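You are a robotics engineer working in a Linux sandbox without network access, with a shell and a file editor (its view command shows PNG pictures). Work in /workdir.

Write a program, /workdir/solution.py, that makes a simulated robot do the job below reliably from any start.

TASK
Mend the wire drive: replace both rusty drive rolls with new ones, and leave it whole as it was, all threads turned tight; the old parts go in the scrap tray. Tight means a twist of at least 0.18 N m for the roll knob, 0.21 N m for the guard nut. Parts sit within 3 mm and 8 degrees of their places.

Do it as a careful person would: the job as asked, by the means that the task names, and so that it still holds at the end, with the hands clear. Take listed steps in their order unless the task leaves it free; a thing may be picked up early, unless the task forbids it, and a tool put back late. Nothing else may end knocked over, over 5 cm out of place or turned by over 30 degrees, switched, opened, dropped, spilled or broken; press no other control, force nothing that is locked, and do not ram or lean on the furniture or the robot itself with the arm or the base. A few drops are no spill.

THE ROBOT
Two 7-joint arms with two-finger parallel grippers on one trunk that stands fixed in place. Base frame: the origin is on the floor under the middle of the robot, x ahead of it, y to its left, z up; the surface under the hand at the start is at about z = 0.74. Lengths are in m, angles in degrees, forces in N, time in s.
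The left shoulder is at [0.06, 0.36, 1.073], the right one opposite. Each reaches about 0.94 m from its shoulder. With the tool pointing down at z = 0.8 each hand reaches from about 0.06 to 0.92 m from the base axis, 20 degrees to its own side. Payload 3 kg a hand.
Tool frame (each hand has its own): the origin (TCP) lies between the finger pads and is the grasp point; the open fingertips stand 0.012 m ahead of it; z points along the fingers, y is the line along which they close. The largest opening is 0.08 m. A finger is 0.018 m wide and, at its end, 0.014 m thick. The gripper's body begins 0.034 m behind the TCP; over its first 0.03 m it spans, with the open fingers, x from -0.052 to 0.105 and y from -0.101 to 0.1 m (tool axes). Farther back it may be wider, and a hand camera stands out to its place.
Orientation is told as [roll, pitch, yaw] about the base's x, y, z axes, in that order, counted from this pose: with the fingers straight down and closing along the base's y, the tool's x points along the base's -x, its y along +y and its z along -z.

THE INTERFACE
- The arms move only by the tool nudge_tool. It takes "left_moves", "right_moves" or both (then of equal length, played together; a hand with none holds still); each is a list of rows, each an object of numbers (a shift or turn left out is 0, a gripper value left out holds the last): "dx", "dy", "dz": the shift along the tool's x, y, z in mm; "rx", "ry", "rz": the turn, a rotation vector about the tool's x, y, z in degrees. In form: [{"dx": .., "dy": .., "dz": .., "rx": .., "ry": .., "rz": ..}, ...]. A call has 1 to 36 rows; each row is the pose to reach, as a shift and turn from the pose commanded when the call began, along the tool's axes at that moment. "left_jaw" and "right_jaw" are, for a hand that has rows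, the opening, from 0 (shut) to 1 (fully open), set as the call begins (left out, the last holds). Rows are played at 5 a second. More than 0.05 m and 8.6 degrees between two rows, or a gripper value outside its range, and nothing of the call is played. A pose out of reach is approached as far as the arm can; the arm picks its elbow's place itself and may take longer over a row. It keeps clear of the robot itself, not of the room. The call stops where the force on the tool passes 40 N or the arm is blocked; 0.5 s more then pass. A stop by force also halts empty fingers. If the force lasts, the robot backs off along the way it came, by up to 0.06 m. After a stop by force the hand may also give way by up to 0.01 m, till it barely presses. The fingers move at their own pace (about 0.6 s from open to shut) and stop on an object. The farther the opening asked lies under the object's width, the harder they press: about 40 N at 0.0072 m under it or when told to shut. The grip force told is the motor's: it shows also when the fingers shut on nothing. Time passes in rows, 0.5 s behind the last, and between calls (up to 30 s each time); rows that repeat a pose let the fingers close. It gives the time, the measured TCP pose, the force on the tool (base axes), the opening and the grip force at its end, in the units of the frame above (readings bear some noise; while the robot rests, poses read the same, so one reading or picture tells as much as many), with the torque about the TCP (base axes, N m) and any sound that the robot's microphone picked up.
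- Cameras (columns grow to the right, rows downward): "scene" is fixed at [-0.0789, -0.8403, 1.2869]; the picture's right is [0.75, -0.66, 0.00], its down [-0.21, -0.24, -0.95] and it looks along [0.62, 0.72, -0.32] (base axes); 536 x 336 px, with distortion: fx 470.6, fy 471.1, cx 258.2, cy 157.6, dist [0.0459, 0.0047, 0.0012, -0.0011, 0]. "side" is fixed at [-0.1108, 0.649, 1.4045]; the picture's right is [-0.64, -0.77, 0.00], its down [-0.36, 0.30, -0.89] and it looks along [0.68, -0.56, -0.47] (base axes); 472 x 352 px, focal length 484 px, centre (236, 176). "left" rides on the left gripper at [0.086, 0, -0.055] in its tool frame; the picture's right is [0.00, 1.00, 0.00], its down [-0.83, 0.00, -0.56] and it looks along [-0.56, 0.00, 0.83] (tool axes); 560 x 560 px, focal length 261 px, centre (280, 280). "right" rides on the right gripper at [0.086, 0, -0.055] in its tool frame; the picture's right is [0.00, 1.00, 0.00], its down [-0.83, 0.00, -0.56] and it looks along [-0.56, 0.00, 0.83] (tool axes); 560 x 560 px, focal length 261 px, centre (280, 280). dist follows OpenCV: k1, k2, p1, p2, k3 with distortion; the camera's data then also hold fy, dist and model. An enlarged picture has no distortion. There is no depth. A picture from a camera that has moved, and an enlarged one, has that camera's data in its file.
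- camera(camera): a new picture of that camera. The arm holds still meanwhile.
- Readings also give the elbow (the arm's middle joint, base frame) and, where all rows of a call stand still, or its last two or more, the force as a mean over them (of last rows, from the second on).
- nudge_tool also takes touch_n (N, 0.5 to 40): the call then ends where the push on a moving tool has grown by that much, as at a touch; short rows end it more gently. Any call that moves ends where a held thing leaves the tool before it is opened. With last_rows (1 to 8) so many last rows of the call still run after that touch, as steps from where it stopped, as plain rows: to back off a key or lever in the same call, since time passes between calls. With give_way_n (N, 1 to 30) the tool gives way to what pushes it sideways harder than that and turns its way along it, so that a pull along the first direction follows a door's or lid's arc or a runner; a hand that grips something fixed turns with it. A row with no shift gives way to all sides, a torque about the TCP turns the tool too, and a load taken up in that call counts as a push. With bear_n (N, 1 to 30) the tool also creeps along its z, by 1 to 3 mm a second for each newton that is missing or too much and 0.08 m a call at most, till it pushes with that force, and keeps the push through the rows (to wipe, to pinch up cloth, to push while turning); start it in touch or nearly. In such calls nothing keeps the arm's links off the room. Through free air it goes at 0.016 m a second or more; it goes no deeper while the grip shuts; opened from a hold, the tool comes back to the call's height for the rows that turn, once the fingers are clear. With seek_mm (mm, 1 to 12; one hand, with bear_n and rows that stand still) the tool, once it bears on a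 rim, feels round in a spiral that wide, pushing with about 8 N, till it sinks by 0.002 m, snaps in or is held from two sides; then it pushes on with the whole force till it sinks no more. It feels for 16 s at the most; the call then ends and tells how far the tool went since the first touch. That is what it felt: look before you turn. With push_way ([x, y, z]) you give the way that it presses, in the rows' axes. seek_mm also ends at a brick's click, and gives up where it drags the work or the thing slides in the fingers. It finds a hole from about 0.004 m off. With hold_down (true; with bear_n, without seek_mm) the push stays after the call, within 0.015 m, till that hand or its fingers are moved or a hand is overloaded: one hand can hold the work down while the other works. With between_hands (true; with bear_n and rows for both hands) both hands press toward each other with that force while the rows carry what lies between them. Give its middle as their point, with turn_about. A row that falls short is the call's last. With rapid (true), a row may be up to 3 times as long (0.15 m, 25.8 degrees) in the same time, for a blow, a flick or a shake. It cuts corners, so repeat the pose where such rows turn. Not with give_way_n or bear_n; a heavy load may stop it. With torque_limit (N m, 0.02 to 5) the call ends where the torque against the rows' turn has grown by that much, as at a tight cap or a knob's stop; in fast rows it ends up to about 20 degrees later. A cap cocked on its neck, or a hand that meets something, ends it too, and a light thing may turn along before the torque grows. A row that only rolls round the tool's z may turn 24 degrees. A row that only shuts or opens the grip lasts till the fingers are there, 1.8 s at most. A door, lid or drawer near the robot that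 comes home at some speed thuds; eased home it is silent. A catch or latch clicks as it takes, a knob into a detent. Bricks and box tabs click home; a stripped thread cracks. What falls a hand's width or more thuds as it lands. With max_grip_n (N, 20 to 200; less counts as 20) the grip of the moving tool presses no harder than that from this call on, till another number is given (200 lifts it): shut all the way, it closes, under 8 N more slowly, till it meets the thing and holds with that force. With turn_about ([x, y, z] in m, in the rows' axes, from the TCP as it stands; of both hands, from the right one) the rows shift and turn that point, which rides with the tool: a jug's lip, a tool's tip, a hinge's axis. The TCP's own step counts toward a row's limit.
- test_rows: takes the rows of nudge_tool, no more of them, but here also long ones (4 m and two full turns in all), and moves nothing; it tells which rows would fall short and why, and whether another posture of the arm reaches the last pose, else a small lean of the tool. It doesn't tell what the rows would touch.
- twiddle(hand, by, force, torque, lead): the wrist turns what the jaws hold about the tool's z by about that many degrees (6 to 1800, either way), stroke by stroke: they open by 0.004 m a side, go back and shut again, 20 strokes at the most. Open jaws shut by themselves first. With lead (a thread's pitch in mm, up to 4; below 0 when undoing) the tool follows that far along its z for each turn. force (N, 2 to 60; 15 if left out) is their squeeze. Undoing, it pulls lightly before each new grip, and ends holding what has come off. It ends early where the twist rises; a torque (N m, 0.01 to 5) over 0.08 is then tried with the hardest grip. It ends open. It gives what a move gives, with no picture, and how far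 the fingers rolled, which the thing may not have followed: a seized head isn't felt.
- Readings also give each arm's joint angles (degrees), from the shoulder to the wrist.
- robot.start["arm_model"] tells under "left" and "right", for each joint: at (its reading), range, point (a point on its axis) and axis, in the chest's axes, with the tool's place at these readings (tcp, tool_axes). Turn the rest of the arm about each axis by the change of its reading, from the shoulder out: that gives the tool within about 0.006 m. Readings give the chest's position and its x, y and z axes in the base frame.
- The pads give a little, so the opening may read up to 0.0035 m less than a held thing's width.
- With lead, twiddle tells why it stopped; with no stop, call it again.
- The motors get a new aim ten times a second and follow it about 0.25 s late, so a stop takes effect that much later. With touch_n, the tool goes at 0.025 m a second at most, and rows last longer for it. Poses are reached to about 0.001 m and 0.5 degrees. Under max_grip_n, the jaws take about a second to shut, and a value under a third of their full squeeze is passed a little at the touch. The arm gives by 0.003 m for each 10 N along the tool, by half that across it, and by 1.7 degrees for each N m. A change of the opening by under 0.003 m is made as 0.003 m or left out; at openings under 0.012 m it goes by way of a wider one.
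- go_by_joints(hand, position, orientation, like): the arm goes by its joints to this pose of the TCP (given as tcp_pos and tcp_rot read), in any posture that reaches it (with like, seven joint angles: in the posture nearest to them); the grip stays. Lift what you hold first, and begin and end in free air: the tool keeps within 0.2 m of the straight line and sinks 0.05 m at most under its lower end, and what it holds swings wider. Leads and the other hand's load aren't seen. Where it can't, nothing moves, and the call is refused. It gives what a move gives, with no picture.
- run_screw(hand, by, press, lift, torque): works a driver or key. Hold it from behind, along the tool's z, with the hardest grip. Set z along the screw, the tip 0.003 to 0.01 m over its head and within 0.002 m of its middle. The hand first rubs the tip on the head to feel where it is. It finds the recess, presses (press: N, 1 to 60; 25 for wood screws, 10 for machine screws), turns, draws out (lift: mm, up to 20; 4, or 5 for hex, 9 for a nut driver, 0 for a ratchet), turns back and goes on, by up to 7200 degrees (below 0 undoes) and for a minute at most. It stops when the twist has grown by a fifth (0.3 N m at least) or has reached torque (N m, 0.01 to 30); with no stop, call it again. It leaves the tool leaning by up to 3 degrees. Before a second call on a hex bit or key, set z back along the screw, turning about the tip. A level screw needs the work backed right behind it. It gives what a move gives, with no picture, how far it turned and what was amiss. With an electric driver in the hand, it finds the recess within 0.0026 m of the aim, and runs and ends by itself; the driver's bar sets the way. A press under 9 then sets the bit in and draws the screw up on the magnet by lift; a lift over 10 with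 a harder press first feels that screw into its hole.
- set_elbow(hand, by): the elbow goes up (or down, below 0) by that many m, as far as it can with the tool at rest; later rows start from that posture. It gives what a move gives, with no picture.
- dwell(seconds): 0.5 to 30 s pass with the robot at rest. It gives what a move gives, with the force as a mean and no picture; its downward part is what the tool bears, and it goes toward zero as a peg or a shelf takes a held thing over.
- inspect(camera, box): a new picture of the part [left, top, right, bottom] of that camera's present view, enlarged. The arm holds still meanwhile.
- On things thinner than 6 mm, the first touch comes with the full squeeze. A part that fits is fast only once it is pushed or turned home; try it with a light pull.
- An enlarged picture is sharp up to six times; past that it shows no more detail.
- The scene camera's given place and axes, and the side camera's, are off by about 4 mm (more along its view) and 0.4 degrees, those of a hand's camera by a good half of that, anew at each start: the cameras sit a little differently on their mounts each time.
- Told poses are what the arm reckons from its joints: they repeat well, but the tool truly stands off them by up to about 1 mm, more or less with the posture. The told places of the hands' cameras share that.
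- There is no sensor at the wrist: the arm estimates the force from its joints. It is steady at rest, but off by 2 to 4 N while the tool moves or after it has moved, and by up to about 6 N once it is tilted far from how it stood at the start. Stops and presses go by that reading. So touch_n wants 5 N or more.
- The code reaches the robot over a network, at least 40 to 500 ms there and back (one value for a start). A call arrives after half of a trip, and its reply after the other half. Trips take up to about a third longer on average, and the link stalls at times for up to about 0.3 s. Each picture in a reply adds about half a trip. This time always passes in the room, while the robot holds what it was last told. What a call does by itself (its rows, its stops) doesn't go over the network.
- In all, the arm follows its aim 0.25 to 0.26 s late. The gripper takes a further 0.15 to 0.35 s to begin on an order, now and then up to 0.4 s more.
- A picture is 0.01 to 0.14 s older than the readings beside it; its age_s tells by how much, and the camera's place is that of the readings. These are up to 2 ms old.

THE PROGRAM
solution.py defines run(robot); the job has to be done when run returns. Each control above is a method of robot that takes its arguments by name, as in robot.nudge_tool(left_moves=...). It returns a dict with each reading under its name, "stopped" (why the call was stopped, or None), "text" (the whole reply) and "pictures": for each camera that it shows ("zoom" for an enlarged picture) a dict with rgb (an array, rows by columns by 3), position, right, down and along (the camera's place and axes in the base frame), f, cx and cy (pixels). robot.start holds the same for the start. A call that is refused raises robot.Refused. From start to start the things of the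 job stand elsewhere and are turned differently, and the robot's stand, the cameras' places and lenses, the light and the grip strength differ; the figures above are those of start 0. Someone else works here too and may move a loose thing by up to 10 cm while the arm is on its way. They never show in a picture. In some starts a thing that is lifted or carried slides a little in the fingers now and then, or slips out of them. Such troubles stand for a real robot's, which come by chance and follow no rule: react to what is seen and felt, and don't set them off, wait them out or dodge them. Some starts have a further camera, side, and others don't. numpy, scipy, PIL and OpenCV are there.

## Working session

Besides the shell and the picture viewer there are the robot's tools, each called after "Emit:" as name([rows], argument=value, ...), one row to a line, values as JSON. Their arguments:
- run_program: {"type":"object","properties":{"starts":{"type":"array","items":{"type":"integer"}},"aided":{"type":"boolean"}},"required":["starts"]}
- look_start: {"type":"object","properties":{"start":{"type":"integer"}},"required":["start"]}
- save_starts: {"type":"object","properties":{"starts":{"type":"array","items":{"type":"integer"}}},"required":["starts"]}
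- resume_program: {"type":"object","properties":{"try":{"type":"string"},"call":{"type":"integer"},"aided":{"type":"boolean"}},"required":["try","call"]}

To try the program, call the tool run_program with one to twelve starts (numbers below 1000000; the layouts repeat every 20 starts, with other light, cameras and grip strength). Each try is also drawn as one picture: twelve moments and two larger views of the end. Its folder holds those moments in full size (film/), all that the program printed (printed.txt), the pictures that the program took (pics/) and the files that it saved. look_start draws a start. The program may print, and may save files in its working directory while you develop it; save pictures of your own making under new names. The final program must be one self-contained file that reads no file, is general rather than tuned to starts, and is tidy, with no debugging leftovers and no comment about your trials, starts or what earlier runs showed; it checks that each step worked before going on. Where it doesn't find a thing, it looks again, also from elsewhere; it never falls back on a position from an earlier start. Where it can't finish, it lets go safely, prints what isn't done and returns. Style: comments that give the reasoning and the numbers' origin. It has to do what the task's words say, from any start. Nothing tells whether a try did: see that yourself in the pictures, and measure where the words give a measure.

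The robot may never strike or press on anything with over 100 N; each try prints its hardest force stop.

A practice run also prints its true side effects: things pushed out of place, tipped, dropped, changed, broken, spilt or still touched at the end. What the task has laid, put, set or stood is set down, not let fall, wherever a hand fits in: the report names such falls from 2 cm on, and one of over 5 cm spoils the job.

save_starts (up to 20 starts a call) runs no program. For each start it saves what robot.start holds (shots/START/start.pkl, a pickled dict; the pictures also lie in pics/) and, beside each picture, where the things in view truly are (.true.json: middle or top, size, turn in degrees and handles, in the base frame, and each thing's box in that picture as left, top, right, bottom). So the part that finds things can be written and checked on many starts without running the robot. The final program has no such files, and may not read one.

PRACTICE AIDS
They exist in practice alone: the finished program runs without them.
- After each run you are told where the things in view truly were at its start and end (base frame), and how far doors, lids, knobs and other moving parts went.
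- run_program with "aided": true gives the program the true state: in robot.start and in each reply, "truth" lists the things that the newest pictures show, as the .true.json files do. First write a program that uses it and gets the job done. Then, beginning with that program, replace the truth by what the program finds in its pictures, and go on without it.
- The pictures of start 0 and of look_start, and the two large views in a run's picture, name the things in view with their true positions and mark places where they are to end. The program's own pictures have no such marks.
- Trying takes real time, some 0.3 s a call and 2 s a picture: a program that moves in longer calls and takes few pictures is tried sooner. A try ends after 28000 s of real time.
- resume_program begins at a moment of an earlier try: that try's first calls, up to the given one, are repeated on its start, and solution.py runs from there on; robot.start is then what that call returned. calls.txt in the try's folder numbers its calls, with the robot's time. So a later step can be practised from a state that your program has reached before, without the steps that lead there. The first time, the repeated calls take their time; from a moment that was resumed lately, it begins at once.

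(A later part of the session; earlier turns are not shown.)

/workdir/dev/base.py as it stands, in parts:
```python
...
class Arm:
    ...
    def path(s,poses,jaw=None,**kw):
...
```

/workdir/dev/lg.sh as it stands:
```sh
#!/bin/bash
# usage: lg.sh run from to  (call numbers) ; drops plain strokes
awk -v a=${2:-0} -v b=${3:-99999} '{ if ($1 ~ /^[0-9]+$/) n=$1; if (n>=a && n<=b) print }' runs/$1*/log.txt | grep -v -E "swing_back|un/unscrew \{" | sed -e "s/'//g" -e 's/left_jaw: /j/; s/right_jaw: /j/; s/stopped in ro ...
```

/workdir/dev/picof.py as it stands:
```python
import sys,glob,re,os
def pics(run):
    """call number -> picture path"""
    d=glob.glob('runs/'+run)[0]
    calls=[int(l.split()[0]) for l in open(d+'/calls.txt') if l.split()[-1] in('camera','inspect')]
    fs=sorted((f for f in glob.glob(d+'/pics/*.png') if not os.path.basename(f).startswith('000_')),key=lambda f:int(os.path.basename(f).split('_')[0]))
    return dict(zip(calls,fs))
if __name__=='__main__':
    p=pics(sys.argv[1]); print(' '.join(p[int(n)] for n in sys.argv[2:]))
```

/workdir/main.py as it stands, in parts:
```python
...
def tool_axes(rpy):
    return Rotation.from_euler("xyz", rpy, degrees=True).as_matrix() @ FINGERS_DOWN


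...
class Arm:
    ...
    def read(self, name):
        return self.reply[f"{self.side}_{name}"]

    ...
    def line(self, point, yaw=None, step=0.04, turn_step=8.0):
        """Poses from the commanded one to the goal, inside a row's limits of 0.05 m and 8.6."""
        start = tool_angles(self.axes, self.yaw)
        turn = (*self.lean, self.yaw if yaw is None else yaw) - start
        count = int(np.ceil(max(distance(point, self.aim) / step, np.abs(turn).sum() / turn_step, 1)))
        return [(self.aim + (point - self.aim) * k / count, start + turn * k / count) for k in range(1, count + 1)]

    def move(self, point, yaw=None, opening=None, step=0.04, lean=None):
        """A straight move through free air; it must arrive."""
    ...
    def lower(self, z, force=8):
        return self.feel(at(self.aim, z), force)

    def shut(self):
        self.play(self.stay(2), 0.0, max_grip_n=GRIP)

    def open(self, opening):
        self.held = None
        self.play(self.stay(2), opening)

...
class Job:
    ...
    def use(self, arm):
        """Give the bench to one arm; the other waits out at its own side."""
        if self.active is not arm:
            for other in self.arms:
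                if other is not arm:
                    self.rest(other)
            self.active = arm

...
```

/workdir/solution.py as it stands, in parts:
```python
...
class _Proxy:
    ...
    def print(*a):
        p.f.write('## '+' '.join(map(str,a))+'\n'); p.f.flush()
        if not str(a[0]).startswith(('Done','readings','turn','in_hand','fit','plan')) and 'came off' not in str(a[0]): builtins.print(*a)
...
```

```bash
cd /workdir; W=190 dev/lg.sh 032_start7 447 475 | grep -v "look inspect"| head -34; echo; n=$(grep -n "THROW guard nut" runs/032_start13/log.txt | head -1 | cut -d: -f1); sed -n "$((n-1)),$((n+3))p" runs/032_start13/log.txt | cut -c1-200;  grep -n "guard_nut" runs/032_start13/log.txt | tail -5 | cut -c1-200
```

```text
447 868s R rise/move/<genexpr>  p585.8,58.3,949.6 r0.0,-0.1,89.4 F-1,1,0 Tz0.10 o79.8/0  
448 872s R rest/move/<genexpr>  p358.9,-580.6,1069.5 r0.1,0.0,-0.3 F-1,1,-0 Tz0.13 o79.8/0  
449 876s L travel/move/<genexpr> {j1.0} p551.4,9.0,931.7 r0.0,0.0,55.1 F0,0,2 Tz0.02 o79.6/0  
451 880s L travel/move/<genexpr> {j1.0} p532.2,83.9,931.8 r-0.2,0.0,-25.1 F1,0,2 Tz-0.01 o79.6/0  
453 883s L travel/move/<genexpr> {j1.0} p601.8,116.7,931.4 r0.0,0.2,-104.8 F0,2,-0 Tz-0.01 o79.6/0  
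455 886s L travel/move/<genexpr> {j1.0} p645.8,53.8,931.6 r-0.1,0.1,174.8 F0,3,3 Tz0.01 o79.6/0  
## readings study 17 1.5s (array([585., 159., 762.]), tilt 0) [(array([585., 159., 762.]), 0)]
457 889s L travel/move/<genexpr> {j1.0} p644.3,153.7,931.0 r0.0,0.2,174.9 F1,0,3 Tz-0.04 o79.6/0  
459 892s L travel/move/<genexpr> {j1.0} p600.2,217.2,930.9 r0.0,-0.2,-104.7 F-1,1,1 Tz-0.01 o79.6/0  
461 895s L travel/move/<genexpr> {j1.0} p531.1,185.1,930.5 r0.0,0.0,-24.9 F2,2,2 Tz-0.08 o79.6/0  
463 898s L travel/move/<genexpr> {j1.0} p550.0,110.4,930.6 r-0.2,0.0,55.1 F-1,2,2 Tz-0.06 o79.6/0  
## readings study 18 1.7s (array([585., 159., 762.]), tilt 0) [(array([585., 159., 762.]), 0)]
## fit guard at [586.  59.]: (array([585., 159., 762.]), array([0., 0., 1.]))
## plan (left, array([585., 159., 774.]), array([ -0.,  -0., -68.]), (0.0, 0.0))
465 904s L travel/move/<genexpr> {j0.863} p585.3,158.3,900.1 r-0.3,0.0,-68.7 F-0,2,3 Tz0.13 o68.6/0  
466 905s L travel/move/<genexpr> {j0.863} p585.0,158.7,876.7 r-0.3,0.0,-68.6 F-0,1,3 Tz0.02 o68.6/0  
467 910s L recover/fetch/feel {touch_n: 10} p586.0,159.2,804.0 r-0.3,0.0,-68.6 F1,-1,3 Tz0.06 o68.6/0  
468 914s L recover/fetch/feel {touch_n: 10} p585.9,158.9,774.1 r-0.3,0.0,-68.6 F-2,1,2 Tz0.11 o68.6/0  
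469 916s L recover/fetch/shut {j0.0} p585.9,158.9,774.3 r-0.4,0.0,-68.3 F-1,1,2 Tz0.05 o54.3/41   <roll_guard 586,159,762 y-68 t0>
470 919s L recover/fetch/feel {touch_n: 15} p585.9,158.5,799.1 r-0.3,0.0,-68.3 F0,0,-1 Tz-0.05 o54.3/40   <roll_guard 586,159,787 y-68 t0>
471 921s L travel/move/<genexpr>  p585.5,158.9,900.0 r-0.1,-0.2,-68.4 F2,2,1 Tz-0.12 o54.6/40   <roll_guard 585,159,888 y-69 t0>
472 923s L travel/move/<genexpr>  p549.9,129.9,900.0 r0.2,0.0,-90.1 F0,2,1 Tz-0.02 o54.6/40   <roll_guard 550,131,888 y-90 t1>
473 924s L travel/move/<genexpr>  p549.6,130.0,821.6 r-0.1,0.1,-90.5 F-1,1,2 Tz0.08 o54.6/40   <roll_guard 550,131,809 y-91 t0>
474 928s L set_down/lower/feel {touch_n: 6} p550.2,129.7,774.2 r-0.2,0.0,-90.0 F1,3,3 Tz0.04 o54.6/40 STOP[row 16: touch]  <roll_guard 550,130,762 y-90 t0>
475 929s L set_aside/set_down/open {j0.938} p550.2,129.7,774.2 r-0.2,0.0,-90.0 F0,3,2 Tz0.02 o75.4/0   <roll_guard 541,130,763 y-90 t2>

334:295 629s R rise/move/<genexpr>  p500.6,-270.4,1016.3 r-0.3,54.9,119.4 F0,4,1 Tz-0.27 o0.0/26  ['heard: thud'] <roll_guard 582,-138,762 y81 t180> <guard_nut 140,-221,48 y119 t74>
335:296 632s R rise/move/<genexpr>  p500.5,-270.5,1015.6 r0.3,0.0,119.8 F-1,2,1 Tz0.02 o0.0/26   <guard_nut 661,233,17 y52 t90>
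336:297 634s R travel/move/<genexpr> {'right_jaw': 1.0} p561.2,-265.7,930.8 r0.0,0.2,-175.0 F-1,2,1 Tz0.08 o80.1/0   <guard_nut 1049,730,17 y52 t90>
337:298 R locate/st/study/look inspect <guard_nut 1077,765,17 y-128 t90>
338:299 638s R travel/move/<genexpr> {'right_jaw': 1.0} p516.3,-327.4,931.2 r0.0,0.1,104.8 F0,2,2 Tz0.02 o80.1/0   <guard_nut 1088,801,16 y-97 t90>sed: invalid option -- '1'
Usage: sed [OPTION]... {script-only-if-no-other-script} [input-file]...

  -n, --quiet, --silent
                 suppress automatic printing of pattern space
      --debug
                 annotate program execution
  -e script, --expression=script
                 add the script to the commands to be executed
  -f script-file, --file=script-file
                 add the contents of script-file to the commands to be executed
  --follow-symlinks
                 follow symlinks when processing in place
  -i[SUFFIX], --in-place[=SUFFIX]
                 edit files in place (makes backup if SUFFIX supplied)
  -l N, --line-length=N
                 specify the desired line-wrap length for the 'l' command
  --posix
                 disable all GNU extensions.
  -E, -r, --regexp-extended
                 use extended regular expressions in the script
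                 (for portability use POSIX -E).
  -s, --separate
                 consider files as separate rather than as a single,
                 continuous long stream.
      --sandbox
                 operate in sandbox mode (disable e/r/w commands).
  -u, --unbuffered
                 load minimal amounts of data from the input files and flush
                 the output buffers more often
  -z, --null-data
                 separate lines by NUL characters
      --help     display this help and exit
      --version  output version information and exit

If no -e, --expression, -f, or --file option is given, then the first
non-option argument is taken as the sed script to interpret.  All
remaining arguments are names of input files; if no input files are
specified, then the standard input is read.

GNU sed home page: <https://www.gnu.org/software/sed/>.
General help using GNU software: <https://www.gnu.org/gethelp/>.
```

```bash
cd /workdir; W=220 dev/lg.sh 032_start7 475 479 | head -6; echo; W=230 dev/lg.sh 032_start13 283 295 | cut -c1-230; echo; grep -h -A1 "set_down/open" runs/03[012]*/log.txt runs/029*/log.txt | grep -E "set_down/open" | grep -E "roll_guard" | sed -E 's/.* p([0-9.,-]+) r([0-9.,-]+) .*<roll_guard ([^>]*)>.*/\1 r\2 | \3/' | awk '{print}' | grep -E "r-?0\.[0-9],-?0\." | head -30
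```

```text
475 929s L set_aside/set_down/open {j0.938} p550.2,129.7,774.2 r-0.2,0.0,-90.0 F0,3,2 Tz0.02 o75.4/0   <roll_guard 541,130,763 y-90 t2>
476 931s L rise/move/<genexpr>  p549.7,130.4,814.3 r-0.2,0.0,-90.0 F0,2,1 Tz0.07 o75.4/0   <roll_guard 540,131,803 y-90 t3>
477 932s L travel/move/<genexpr>  p549.8,129.6,899.8 r0.0,-0.1,-90.1 F2,2,1 Tz0.04 o75.4/0   <roll_guard 540,130,889 y-90 t3>
478 935s L travel/move/<genexpr> {j1.0} p610.5,124.7,931.0 r-0.2,0.1,174.9 F1,1,2 Tz-0.08 o80.1/0   <roll_guard 612,137,920 y175 t2>
479 L locate/st/study/look inspect

283 R locate/st/study/look inspect
284 598s R travel/move/<genexpr> {j1.0} p465.8,-222.9,931.1 r0.1,0.0,-55.1 F-0,1,0 Tz-0.03 o79.7/0  
285 R locate/st/study/look inspect
## readings study 11 1.5s (array([ 499., -273.,  818.]), tilt 90) [(array([ 500., -272.,  818.]), 90)]
## fit guard at [ 500. -272.]: (array([ 499., -273.,  818.]), array([ 1.  ,  0.04, -0.  ]))
## plan (right, array([ 501., -273.,  892.]), array([ -0., -35., 182.]), (0.0, 55.0))
286 601s R travel/move/<genexpr>  p465.5,-223.0,940.0 r0.1,0.0,-55.0 F0,1,1 Tz0.04 o79.7/0  
287 606s R travel/move/<genexpr> {j0.863} p485.3,-250.8,939.5 r0.1,-20.2,81.0 F-0,1,2 Tz0.08 o68.7/0  
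288 610s R travel/move/<genexpr> {j0.863} p500.7,-272.6,939.4 r-0.1,-35.3,-177.9 F1,-2,1 Tz-0.17 o68.7/0  
289 613s R recover/fetch/feel {touch_n: 10} p501.0,-272.9,916.4 r-0.1,-35.3,-177.9 F1,-2,0 Tz-0.03 o68.7/0  
290 616s R recover/fetch/feel {touch_n: 10} p501.3,-272.9,891.9 r-0.1,-35.3,-177.9 F1,-2,1 Tz-0.14 o68.7/0  
291 618s R recover/fetch/shut {j0.0} p501.1,-272.5,892.2 r0.0,-35.2,-177.6 F2,-2,1 Tz-0.15 o55.1/34   <roll_guard 500,-272,818 y-60 t90>
292 621s R recover/fetch/feel {touch_n: 15} p500.6,-273.1,916.9 r-0.1,-35.2,-177.6 F1,-2,0 Tz0.02 o55.1/34   <roll_guard 500,-273,843 y-54 t90>
293 624s R travel/move/<genexpr>  p500.2,-272.5,1015.5 r-0.1,-35.3,-177.6 F2,-1,0 Tz-0.17 o55.1/34   <roll_guard 499,-272,942 y-30 t90>
294 628s R travel/move/<genexpr>  p501.1,-270.3,1015.5 r-0.1,26.1,119.6 F1,1,2 Tz-0.21 o21.9/0 STOP[row 16: the held thing left the tool; cp is now the measured one] [heard: thud] <roll_guard 611,-143,783 y99 t122> <guard_nut 563,
## Trying again, for the guard slipped out of the right hand.
295 629s R rise/move/<genexpr>  p500.6,-270.4,1016.3 r-0.3,54.9,119.4 F0,4,1 Tz-0.27 o0.0/26  [heard: thud] <roll_guard 582,-138,762 y81 t180> <guard_nut 140,-221,48 y119 t74>

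599.6,-170.5,776.3 r0.1,0.0,89.4 | 600,-171,762 y-90 t0
499.6,-159.9,776.0 r0.1,-0.1,89.6 | 499,-160,762 y-90 t0
499.8,-209.5,776.0 r-0.1,-0.1,89.9 | 500,-209,762 y-90 t0
610.6,-200.2,776.4 r0.0,0.0,89.1 | 610,-200,762 y-90 t0
489.8,-119.6,776.1 r0.0,0.1,89.7 | 489,-118,762 y-90 t0
430.8,-270.5,774.1 r-0.3,0.0,89.8 | 431,-271,762 y90 t0
489.4,-129.7,776.2 r0.0,0.0,89.9 | 490,-130,762 y-90 t0
500.3,-140.6,776.1 r0.0,-0.1,90.1 | 501,-142,762 y-90 t0
609.4,-190.1,776.4 r0.1,-0.1,90.0 | 609,-190,762 y-90 t0
550.2,129.7,774.2 r-0.2,0.0,-90.0 | 541,130,763 y-90 t2
499.7,-139.6,775.7 r0.0,0.0,89.7 | 500,-140,762 y-90 t0
```

```bash
cd /workdir; python - <<'E'
import sys; sys.path.insert(0,'dev')
from picof import pics
from PIL import Image
p=pics('032_start7'); q=pics('032_start13')
ims=[Image.open(p[n]).convert('RGB').resize((420,420)) for n in sorted(p) if 479<=n<=483]
print([n for n in sorted(p) if 479<=n<=483])
m=Image.new('RGB',(420*len(ims),420))
for i,im in enumerate(ims): m.paste(im,(420*i,0))
m.save('v/m.png')
E
grep -B4 "Trying again, for the guard slipped" runs/032_start13/log.txt runs/032_start4/log.txt -h | grep -v "^--" | sed -E 's/<guard_nut.*//; s/STOP\[stopped in //; s/the held thing.*one\]/LEFT/; s/\{[^}]*\}//; s/<genexpr>//' | cut -c1-170; grep -h "^## plan" runs/032_start13/log.txt | head -9 | sed 's/array//g'
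cat main.py > solution.py; cat >> solution.py <<'E'

def run(robot):
    job=Job(robot); L,R=job.arms; job.use(R)
    R.move(np.array([.45,-.1,.92]),90.)
    def test(p,ang):
        R.lean=ang[:2]; poses=R.line(np.array(p),ang[2],step=.3,turn_step=45); rows=[]
        for point,angles in poses:
            shift=1000*R.axes.T@(point-R.aim); turn=Rotation.from_matrix(R.axes.T@tool_axes(angles)).as_rotvec(degrees=True)
            rows.append(dict(zip(("dx","dy","dz","rx","ry","rz"),map(float,(*shift,*turn)))))
        return robot.test_rows(right_moves=rows)
    print({k:v for k,v in test((.42,.06,.9),(0,55,90)).items()})
    print({k:v for k,v in test((.5,-.2,.9),(0,55,90)).items()})
    for pitch in(55,-55):
      for yaw in(50,90,130):
        print(pitch,yaw,' '.join(''.join('.x'[bool(test((x,y,z),(0,pitch,yaw)).get('right hand would fall short'))] for y in(-.3,-.2,-.1,0,.1)) for z in(.77,.9) for x in(.4,.5,.6)))
E
```

```text
[479, 481, 483]
241 499s R recover/fetch/shut  p441.2,-272.6,891.6 r-0.1,-35.2,92.0 F-0,2,2 Tz0.26 o54.9/34   <roll_guard 441,-271,818 y84 t90>
242 502s R recover/fetch/feel  p441.4,-272.4,917.0 r-0.1,-35.3,92.0 F-1,1,1 Tz-0.08 o54.9/34   <roll_guard 442,-271,843 y81 t90>
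243 504s R travel/move/  p440.9,-272.6,1016.2 r-0.1,-35.3,92.0 F-0,1,0 Tz0.13 o54.9/34   <roll_guard 441,-271,943 y89 t90>
244 506s R travel/move/  p441.4,-271.4,1015.1 r-0.2,-10.1,91.2 F-1,-0,2 Tz0.09 o0.0/0 row 4 (right hand): LEFT ['heard: thud'] <roll_guard 568,-248,768 y-160 t90> <scrap_
## Trying again, for the guard slipped out of the right hand.
291 618s R recover/fetch/shut  p501.1,-272.5,892.2 r0.0,-35.2,-177.6 F2,-2,1 Tz-0.15 o55.1/34   <roll_guard 500,-272,818 y-60 t90>
292 621s R recover/fetch/feel  p500.6,-273.1,916.9 r-0.1,-35.2,-177.6 F1,-2,0 Tz0.02 o55.1/34   <roll_guard 500,-273,843 y-54 t90>
293 624s R travel/move/  p500.2,-272.5,1015.5 r-0.1,-35.3,-177.6 F2,-1,0 Tz-0.17 o55.1/34   <roll_guard 499,-272,942 y-30 t90>
294 628s R travel/move/  p501.1,-270.3,1015.5 r-0.1,26.1,119.6 F1,1,2 Tz-0.21 o21.9/0 row 16 (right hand): LEFT ['heard: thud'] <roll_guard 611,-143,783 y99 t122> 
## Trying again, for the guard slipped out of the right hand.
478 1001s R close_on/lower/feel  p550.2,-304.0,776.1 r-0.2,-0.1,90.0 F0,1,1 Tz0.09 o71.1/0  
479 1003s R pick_up/close_on/shut  p550.1,-303.9,776.1 r-0.2,-0.1,90.0 F0,1,1 Tz0.08 o54.7/34   <roll_guard 550,-303,762 y-90 t0>
480 1004s R pick_up/move/  p550.3,-304.6,813.6 r-0.1,-0.1,90.0 F-1,2,0 Tz-0.12 o54.7/34   <roll_guard 550,-304,800 y-90 t0>
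481 1006s R travel/move/  p550.6,-303.8,895.7 r0.3,0.1,89.9 F2,2,1 Tz0.25 o34.7/0 row 3 (right hand): LEFT  <roll_guard 556,-307,762 y-71 t0>
## Trying again, for the guard slipped out of the right hand.
363 711s R recover/fetch/feel  p570.4,-33.3,917.2 r-0.4,-34.7,104.7 F-2,-0,-1 Tz-0.21 o54.9/34   <roll_guard 570,-33,843 y0 t90>
364 714s R travel/move/  p570.4,-33.2,1015.8 r-0.3,-34.8,104.7 F-1,-1,-1 Tz-0.08 o54.9/34   <roll_guard 570,-33,942 y134 t90>
365 718s R travel/move/  p549.7,-49.0,1016.2 r-0.4,55.1,90.3 F-2,-1,-3 Tz0.21 o54.9/34   <roll_guard 550,-123,1016 y-90 t1>
366 719s R travel/move/  p550.5,-49.7,919.4 r0.3,55.2,90.8 F-3,-1,-2 Tz0.17 o0.0/0 row 3 (right hand): LEFT ['heard: thud'] <roll_guard 676,-103,786 y-72 t166>
## Trying again, for the guard slipped out of the right hand.
## plan ('right', ([ 422., -270.,  764.]), ([ -0., -25., -28.]), (0.0, 65.0))
## plan ('right', ([ 441., -273.,  892.]), ([ -0., -35.,  92.]), (0.0, 55.0))
## plan ('right', ([ 498., -274.,  769.]), ([ -0., -25.,  20.]), (0.0, 65.0))
## plan ('right', ([ 501., -273.,  892.]), ([ -0., -35., 182.]), (0.0, 55.0))
## plan ('right', ([ 570., -211.,  764.]), ([  1., -25.,  81.]), (0.0, 65.0))
## plan ('right', ([ 570., -214.,  892.]), ([ -0., -35.,  92.]), (0.0, 55.0))
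## plan ('right', ([602., -38., 756.]), ([ -0., -10.,  41.]), (0.0, -10.0))
## plan ('right', ([ 523., -224.,  892.]), ([  0., -35.,  76.]), (0.0, 55.0))
## plan ('right', ([650., -50., 756.]), ([  0., -10.,  -6.]), (0.0, -10.0))
```

View /workdir/v/m.png

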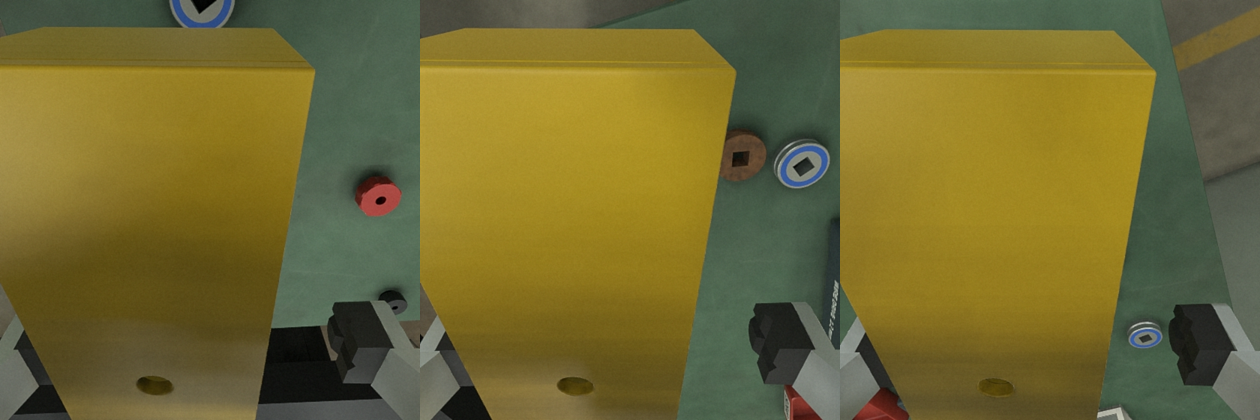

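Emit:
run_program(starts=[7], aided=true)

```text
start 7: the program ran to its end; ended at 19 s after 185 calls; force stops 0; side effects: none; picture: runs/033_start7/film.png
truly, at the start (base frame, m): new drive roll middle [0.777, 0.15, 0.747], turned 8.0 degrees; new drive roll middle [0.692, 0.121, 0.747], turned -151.0 degrees; roll guard middle [0.766, -0.055, 0.812], turned -90.0 degrees; guard nut middle [0.766, -0.055, 0.844], turned -90.0 degrees; rusty drive roll middle [0.766, -0.016, 0.803], turned -90.0 degrees; rusty drive roll middle [0.766, -0.094, 0.803], turned -90.0 degrees; scrap tray top [0.746, -0.28, 0.744], turned -90.0 degrees; star knob middle [0.696, -0.413, 0.753], turned -90.0 degrees; stop pin middle [0.688, -0.486, 0.775], turned -90.0 degrees; scrap tray middle [0.746, -0.28, 0.755], turned -90.0 degrees; stop pin middle [0.75, -0.486, 0.775], turned -90.0 degrees; stop pin middle [0.688, -0.544, 0.775], turned -90.0 degrees
truly, at the end (base frame, m): new drive roll middle [0.777, 0.15, 0.747], turned 8.0 degrees; new drive roll middle [0.692, 0.121, 0.747], turned -151.0 degrees; roll guard middle [0.766, -0.055, 0.812], turned -90.0 degrees; guard nut middle [0.766, -0.055, 0.844], turned -90.0 degrees; rusty drive roll middle [0.766, -0.016, 0.803], turned -90.0 degrees; rusty drive roll middle [0.766, -0.094, 0.803], turned -90.0 degrees; scrap tray top [0.746, -0.28, 0.744], turned -90.0 degrees; scrap tray middle [0.746, -0.28, 0.755], turned -90.0 degrees; star knob middle [0.696, -0.413, 0.753], turned -90.0 degrees
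0.055, 0.044], 'yaw': -90.0, 'tilt': 0, 'foot_top_z': [0.79, 0.834]}, {'name': 'guard nut', 'centre': [0.766, -0.055, 0.844], 'size': [0.033, 0.033, 0.02], 'yaw': -90.0, 'tilt': 0, 'foot_top_z': [0.834, 0.854]}, {'name': 'rusty drive roll', 'centre': [0.766, -0.016, 0.803], 'size': [0.04, 0.04, 0.014], 'yaw': -90.0, 'tilt': 0, 'foot_top_z': [0.796, 0.81]}, {'name': 'rusty drive roll', 'centre': [0.766, -0.094, 0.803], 'size': [0.04, 0.04, 0.014], 'yaw': -90.0, 'tilt': 0, 'foot_top_z': [0.796, 0.81]}, {'name': 'scrap tray', 'top': [0.746, -0.28, 0.744], 'size': [0.106, 0.126], 'yaw': -90.0}, {'name': 'scrap tray', 'centre': [0.746, -0.28, 0.755], 'size': [0.115, 0.135, 0.03], 'yaw': -90.0, 'tilt': 0, 'foot_top_z': [0.74, 0.77]}, {'name': 'star knob', 'centre': [0.696, -0.413, 0.753], 'size': [0.041, 0.041, 0.027], 'yaw': -90.0, 'tilt': 0, 'foot_top_z': [0.74, 0.767]}], 'pictures': {}}
{'stopped': None, 'text': 'every row is in reach', 'every row is in reach': '', 'truth': [{'name': 'new drive roll', 'centre': [0.777, 0.15, 0.747], 'size': [0.04, 0.04, 0.014], 'yaw': 8.0, 'tilt': 0, 'foot_top_z': [0.74, 0.754]}, {'name': 'new drive roll', 'centre': [0.692, 0.121, 0.747], 'size': [0.04, 0.04, 0.014], 'yaw': -151.0, 'tilt': 0, 'foot_top_z': [0.74, 0.754]}, {'name': 'roll guard', 'centre': [0.766, -0.055, 0.812], 'size': [0.156, 0.055, 0.044], 'yaw': -90.0, 'tilt': 0, 'foot_top_z': [0.79, 0.834]}, {'name': 'guard nut', 'centre': [0.766, -0.055, 0.844], 'size': [0.033, 0.033, 0.02], 'yaw': -90.0, 'tilt': 0, 'foot_top_z': [0.834, 0.854]}, {'name': 'rusty drive roll', 'centre': [0.766, -0.016, 0.803], 'size': [0.04, 0.04, 0.014], 'yaw': -90.0, 'tilt': 0, 'foot_top_z': [0.796, 0.81]}, {'name': 'rusty drive roll', 'centre': [0.766, -0.094, 0.803], 'size': [0.04, 0.04, 0.014], 'yaw':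 -90.0, 'tilt': 0, 'foot_top_z': [0.796, 0.81]}, {'name': 'scrap tray', 'top': [0.746, -0.28, 0.744], 'size': [0.106, 0.126], 'yaw': -90.0}, {'name': 'scrap tray', 'centre': [0.746, -0.28, 0.755], 'size': [0.115, 0.135, 0.03], 'yaw': -90.0, 'tilt': 0, 'foot_top_z': [0.74, 0.77]}, {'name': 'star knob', 'centre': [0.696, -0.413, 0.753], 'size': [0.041, 0.041, 0.027], 'yaw': -90.0, 'tilt': 0, 'foot_top_z': [0.74, 0.767]}], 'pictures': {}}
55 50 ..... ....x ...xx ..... ....x ...xx
55 90 ..... ..... ....x ..... ..... ....x
55 130 ..... ..... ..... ..... ..... .....
-55 50 ...xx ..... ..... ..... ..... .....
-55 90 ..... ..... ..... ..... ..... .....
-55 130 ..... ..... ..... ..... ..... .....
```

```bash
cd /workdir; head -1 runs/033_start7/printed.txt | cut -c1-700; grep -h "^## plan" runs/032_start15/log.txt | sed 's/array//g' | tail -12; W=170 dev/lg.sh 032_start15 574 582 | grep -v inspect | sed 's/array//g'; grep -h -E "^## plan|THROW guard [TF]|Trying" runs/028*/log.txt runs/032*/log.txt | grep -A1 -E "(89[0-9])\.\]" | grep -c plan
```

```text
{'stopped': None, 'text': 'every row is in reach', 'every row is in reach': '', 'truth': [{'name': 'new drive roll', 'centre': [0.777, 0.15, 0.747], 'size': [0.04, 0.04, 0.014], 'yaw': 8.0, 'tilt': 0, 'foot_top_z': [0.74, 0.754]}, {'name': 'new drive roll', 'centre': [0.692, 0.121, 0.747], 'size': [0.04, 0.04, 0.014], 'yaw': -151.0, 'tilt': 0, 'foot_top_z': [0.74, 0.754]}, {'name': 'roll guard', 'centre': [0.766, -0.055, 0.812], 'size': [0.156, 0.055, 0.044], 'yaw': -90.0, 'tilt': 0, 'foot_top_z': [0.79, 0.834]}, {'name': 'guard nut', 'centre': [0.766, -0.055, 0.844], 'size': [0.033, 0.033, 0.02], 'yaw': -90.0, 'tilt': 0, 'foot_top_z': [0.834, 0.854]}, {'name': 'rusty drive roll', 'centre': 
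## plan ('right', ([ 576., -105.,  804.]), ([  3.,  12., -52.]), (0.0, -65.0))
## plan ('left', ([ 540., -244.,  892.]), ([  0., -35., -91.]), (0.0, 55.0))
## plan ('right', ([400., -57., 774.]), ([ 0., -0., 90.]), (0.0, 0.0))
## plan ('right', ([ 591., -112.,  759.]), ([ -1., -10., -18.]), (0.0, -10.0))
## plan ('right', ([ 499., -114.,  757.]), ([  0., -25.,  17.]), (0.0, 55.0))
## plan ('right', ([393.,  50., 762.]), ([ -3., -17.,  89.]), (0.0, 55.0))
## plan ('right', ([597., -41., 786.]), ([5., 6., 1.]), (0.0, 0.0))
## plan ('right', ([ 388., -113.,  757.]), ([ -0., -25.,   8.]), (0.0, 55.0))
## plan ('right', ([424.,  49., 761.]), ([  7., -20.,  85.]), (0.0, 50.0))
## plan ('left', ([546., 184., 764.]), ([  -0.,  -25., -121.]), (0.0, 65.0))
## plan ('left', ([511., 142., 892.]), ([  0., -35., -91.]), (0.0, 55.0))
## plan ('right', ([401., -55., 774.]), ([ 0.,  0., 90.]), (0.0, 0.0))
## readings study 23 1.2s (([423.,  52., 753.]), tilt 90) [(([423.,  55., 753.]), 90), (([ 666., -144.,  818.]), 0)]
## fit roll knob at [420.  52.]: (([423.,  52., 753.]), ([-0.04, -1.  ,  0.  ]))
## plan (right, ([424.,  49., 761.]), ([  7., -20.,  85.]), (0.0, 50.0))
575 1162s L rise/move/<genexpr>  p479.3,47.0,949.5 r0.1,-0.2,174.9 F-1,-1,2 Tz0.10 o79.6/0  
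576 1166s L rest/move/<genexpr>  p378.4,490.5,1050.7 r0.1,-0.4,-30.5 F1,0,2 Tz0.04 o79.6/0  
577 1168s L rest/move/<genexpr>  p357.3,579.8,1070.7 r0.3,-0.3,0.4 F1,1,2 Tz0.07 o79.6/0  
578 1172s R travel/move/<genexpr> {j0.5} p425.6,40.7,901.1 r6.4,-19.3,84.3 F-0,1,-1 Tz-0.04 o40.5/0  
579 1174s R travel/move/<genexpr> {j0.5} p426.8,48.8,900.3 r6.8,-19.8,85.5 F-1,0,-1 Tz-0.03 o40.5/0  
580 1175s R travel/move/<genexpr> {j0.5} p425.9,48.8,884.8 r6.8,-19.9,85.5 F-1,0,1 Tz0.01 o40.5/0  
581 1181s R recover/fetch/feel {touch_n: 10} p426.1,48.7,786.4 r6.8,-19.8,85.5 F0,1,-0 Tz0.24 o40.5/0  
582 1184s R recover/fetch/feel {touch_n: 10} p423.9,49.1,761.7 r6.8,-19.8,85.4 F-0,0,-0 Tz0.04 o40.5/0  
37
```

```bash
cd /workdir; sed -n 472,476p runs/032_start7/calls.txt; cat main.py > solution.py; cat >> solution.py <<'E'

def run(robot):
    a=Arm(robot,'left')
    def t(tag):
        print(tag,np.round(a.position*1000,1),a.read('opening'),[(x['centre'],x['tilt']) for x in a.reply.get('truth',[]) if x['name']=='roll guard'])
    a.open(.075); t('open')
    z=a.aim[2]
    a.move(a.aim+.02*Z,step=.02); t('up')
    a.lower(z,6); t('down')
    a.shut(); t('shut'); a.open(.075); t('open again')
    a.move(a.aim+.02*Z,step=.02); t('up')
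    robot.camera(camera='left')
    for dz in (4,3,2,1,0,-1,-2,0,0):
        a.lower(z+dz/1000,6); a.shut(); a.move(a.aim+.02*Z,step=.02); a.lower(z+dz/1000-.008,6); a.open(.075); a.move(a.aim+.02*Z,step=.02); t(dz)
E
```

```text
472 922.8 s nudge_tool
473 924.0 s nudge_tool
474 927.8 s nudge_tool
475 929.2 s nudge_tool
476 930.6 s nudge_tool
```

Emit:
resume_program(try="032_start7", call=474, aided=true)

```text
start 7: the program ran to its end; ended at 1037 s after 61 calls; force stops 0; side effects: wd guard is still touched; wd worn0 was dropped, not set down; picture: runs/034_start7/film.png
truly, at the start (base frame, m): new drive roll middle [0.777, 0.15, 0.747], turned 8.0 degrees; new drive roll middle [0.692, 0.121, 0.747], turned -151.0 degrees; roll guard middle [0.766, -0.055, 0.812], turned -90.0 degrees; guard nut middle [0.766, -0.055, 0.844], turned -90.0 degrees; rusty drive roll middle [0.766, -0.016, 0.803], turned -90.0 degrees; rusty drive roll middle [0.766, -0.094, 0.803], turned -90.0 degrees; scrap tray top [0.746, -0.28, 0.744], turned -90.0 degrees; star knob middle [0.696, -0.413, 0.753], turned -90.0 degrees; stop pin middle [0.688, -0.486, 0.775], turned -90.0 degrees; scrap tray middle [0.746, -0.28, 0.755], turned -90.0 degrees; stop pin middle [0.75, -0.486, 0.775], turned -90.0 degrees; stop pin middle [0.688, -0.544, 0.775], turned -90.0 degrees
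truly, at the end (base frame, m): new drive roll middle [0.777, 0.15, 0.747], turned 8.0 degrees; new drive roll middle [0.692, 0.121, 0.747], turned -151.0 degrees; roll guard middle [0.541, 0.13, 0.783], turned -90.0 degrees; roll knob middle [0.394, -0.057, 0.748], turned 158.0 degrees; roll knob middle [0.766, -0.094, 0.818], turned -90.0 degrees; guard nut middle [0.538, -0.012, 0.75], turned -137.0 degrees; rusty drive roll middle [0.644, 0.141, 0.747], turned 80.0 degrees; rusty drive roll middle [0.766, -0.094, 0.803], turned -90.0 degrees; scrap tray top [0.746, -0.28, 0.744], turned -90.0 degrees; stop pin middle [0.688, -0.544, 0.775], turned -90.0 degrees; stop pin middle [0.688, -0.486, 0.775], turned -90.0 degrees
open [550.4 129.8 774.3] 0.0754 [([0.541, 0.13, 0.763], 2)]
up [549.6 130.  794.1] 0.0754 [([0.54, 0.131, 0.783], 3)]
down [550.4 130.5 774.6] 0.0754 [([0.541, 0.131, 0.764], 3)]
shut [550.5 130.4 774.4] 0.0546 [([0.551, 0.131, 0.763], 3)]
open again [550.5 130.3 774.4] 0.0746 [([0.541, 0.131, 0.763], 3)]
up [549.5 130.3 793.9] 0.0746 [([0.541, 0.131, 0.783], 3)]
4 [549.7 130.3 794.1] 0.0746 [([0.541, 0.131, 0.783], 3)]
3 [549.4 129.9 794. ] 0.0746 [([0.54, 0.13, 0.783], 3)]
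2 [549.4 130.2 793.5] 0.0746 [([0.54, 0.131, 0.783], 4)]
1 [549.8 130.2 793.8] 0.0746 [([0.541, 0.131, 0.783], 4)]
0 [549.6 130.5 793.9] 0.0746 [([0.541, 0.131, 0.783], 4)]
-1 [549.8 130.1 793.6] 0.0746 [([0.541, 0.131, 0.783], 4)]
-2 [549.8 130.2 793.6] 0.0746 [([0.541, 0.131, 0.783], 4)]
0 [549.6 129.9 794.4] 0.0746 [([0.541, 0.131, 0.784], 4)]
0 [550.1 130.  794.1] 0.0746 [([0.541, 0.13, 0.783], 4)]
```

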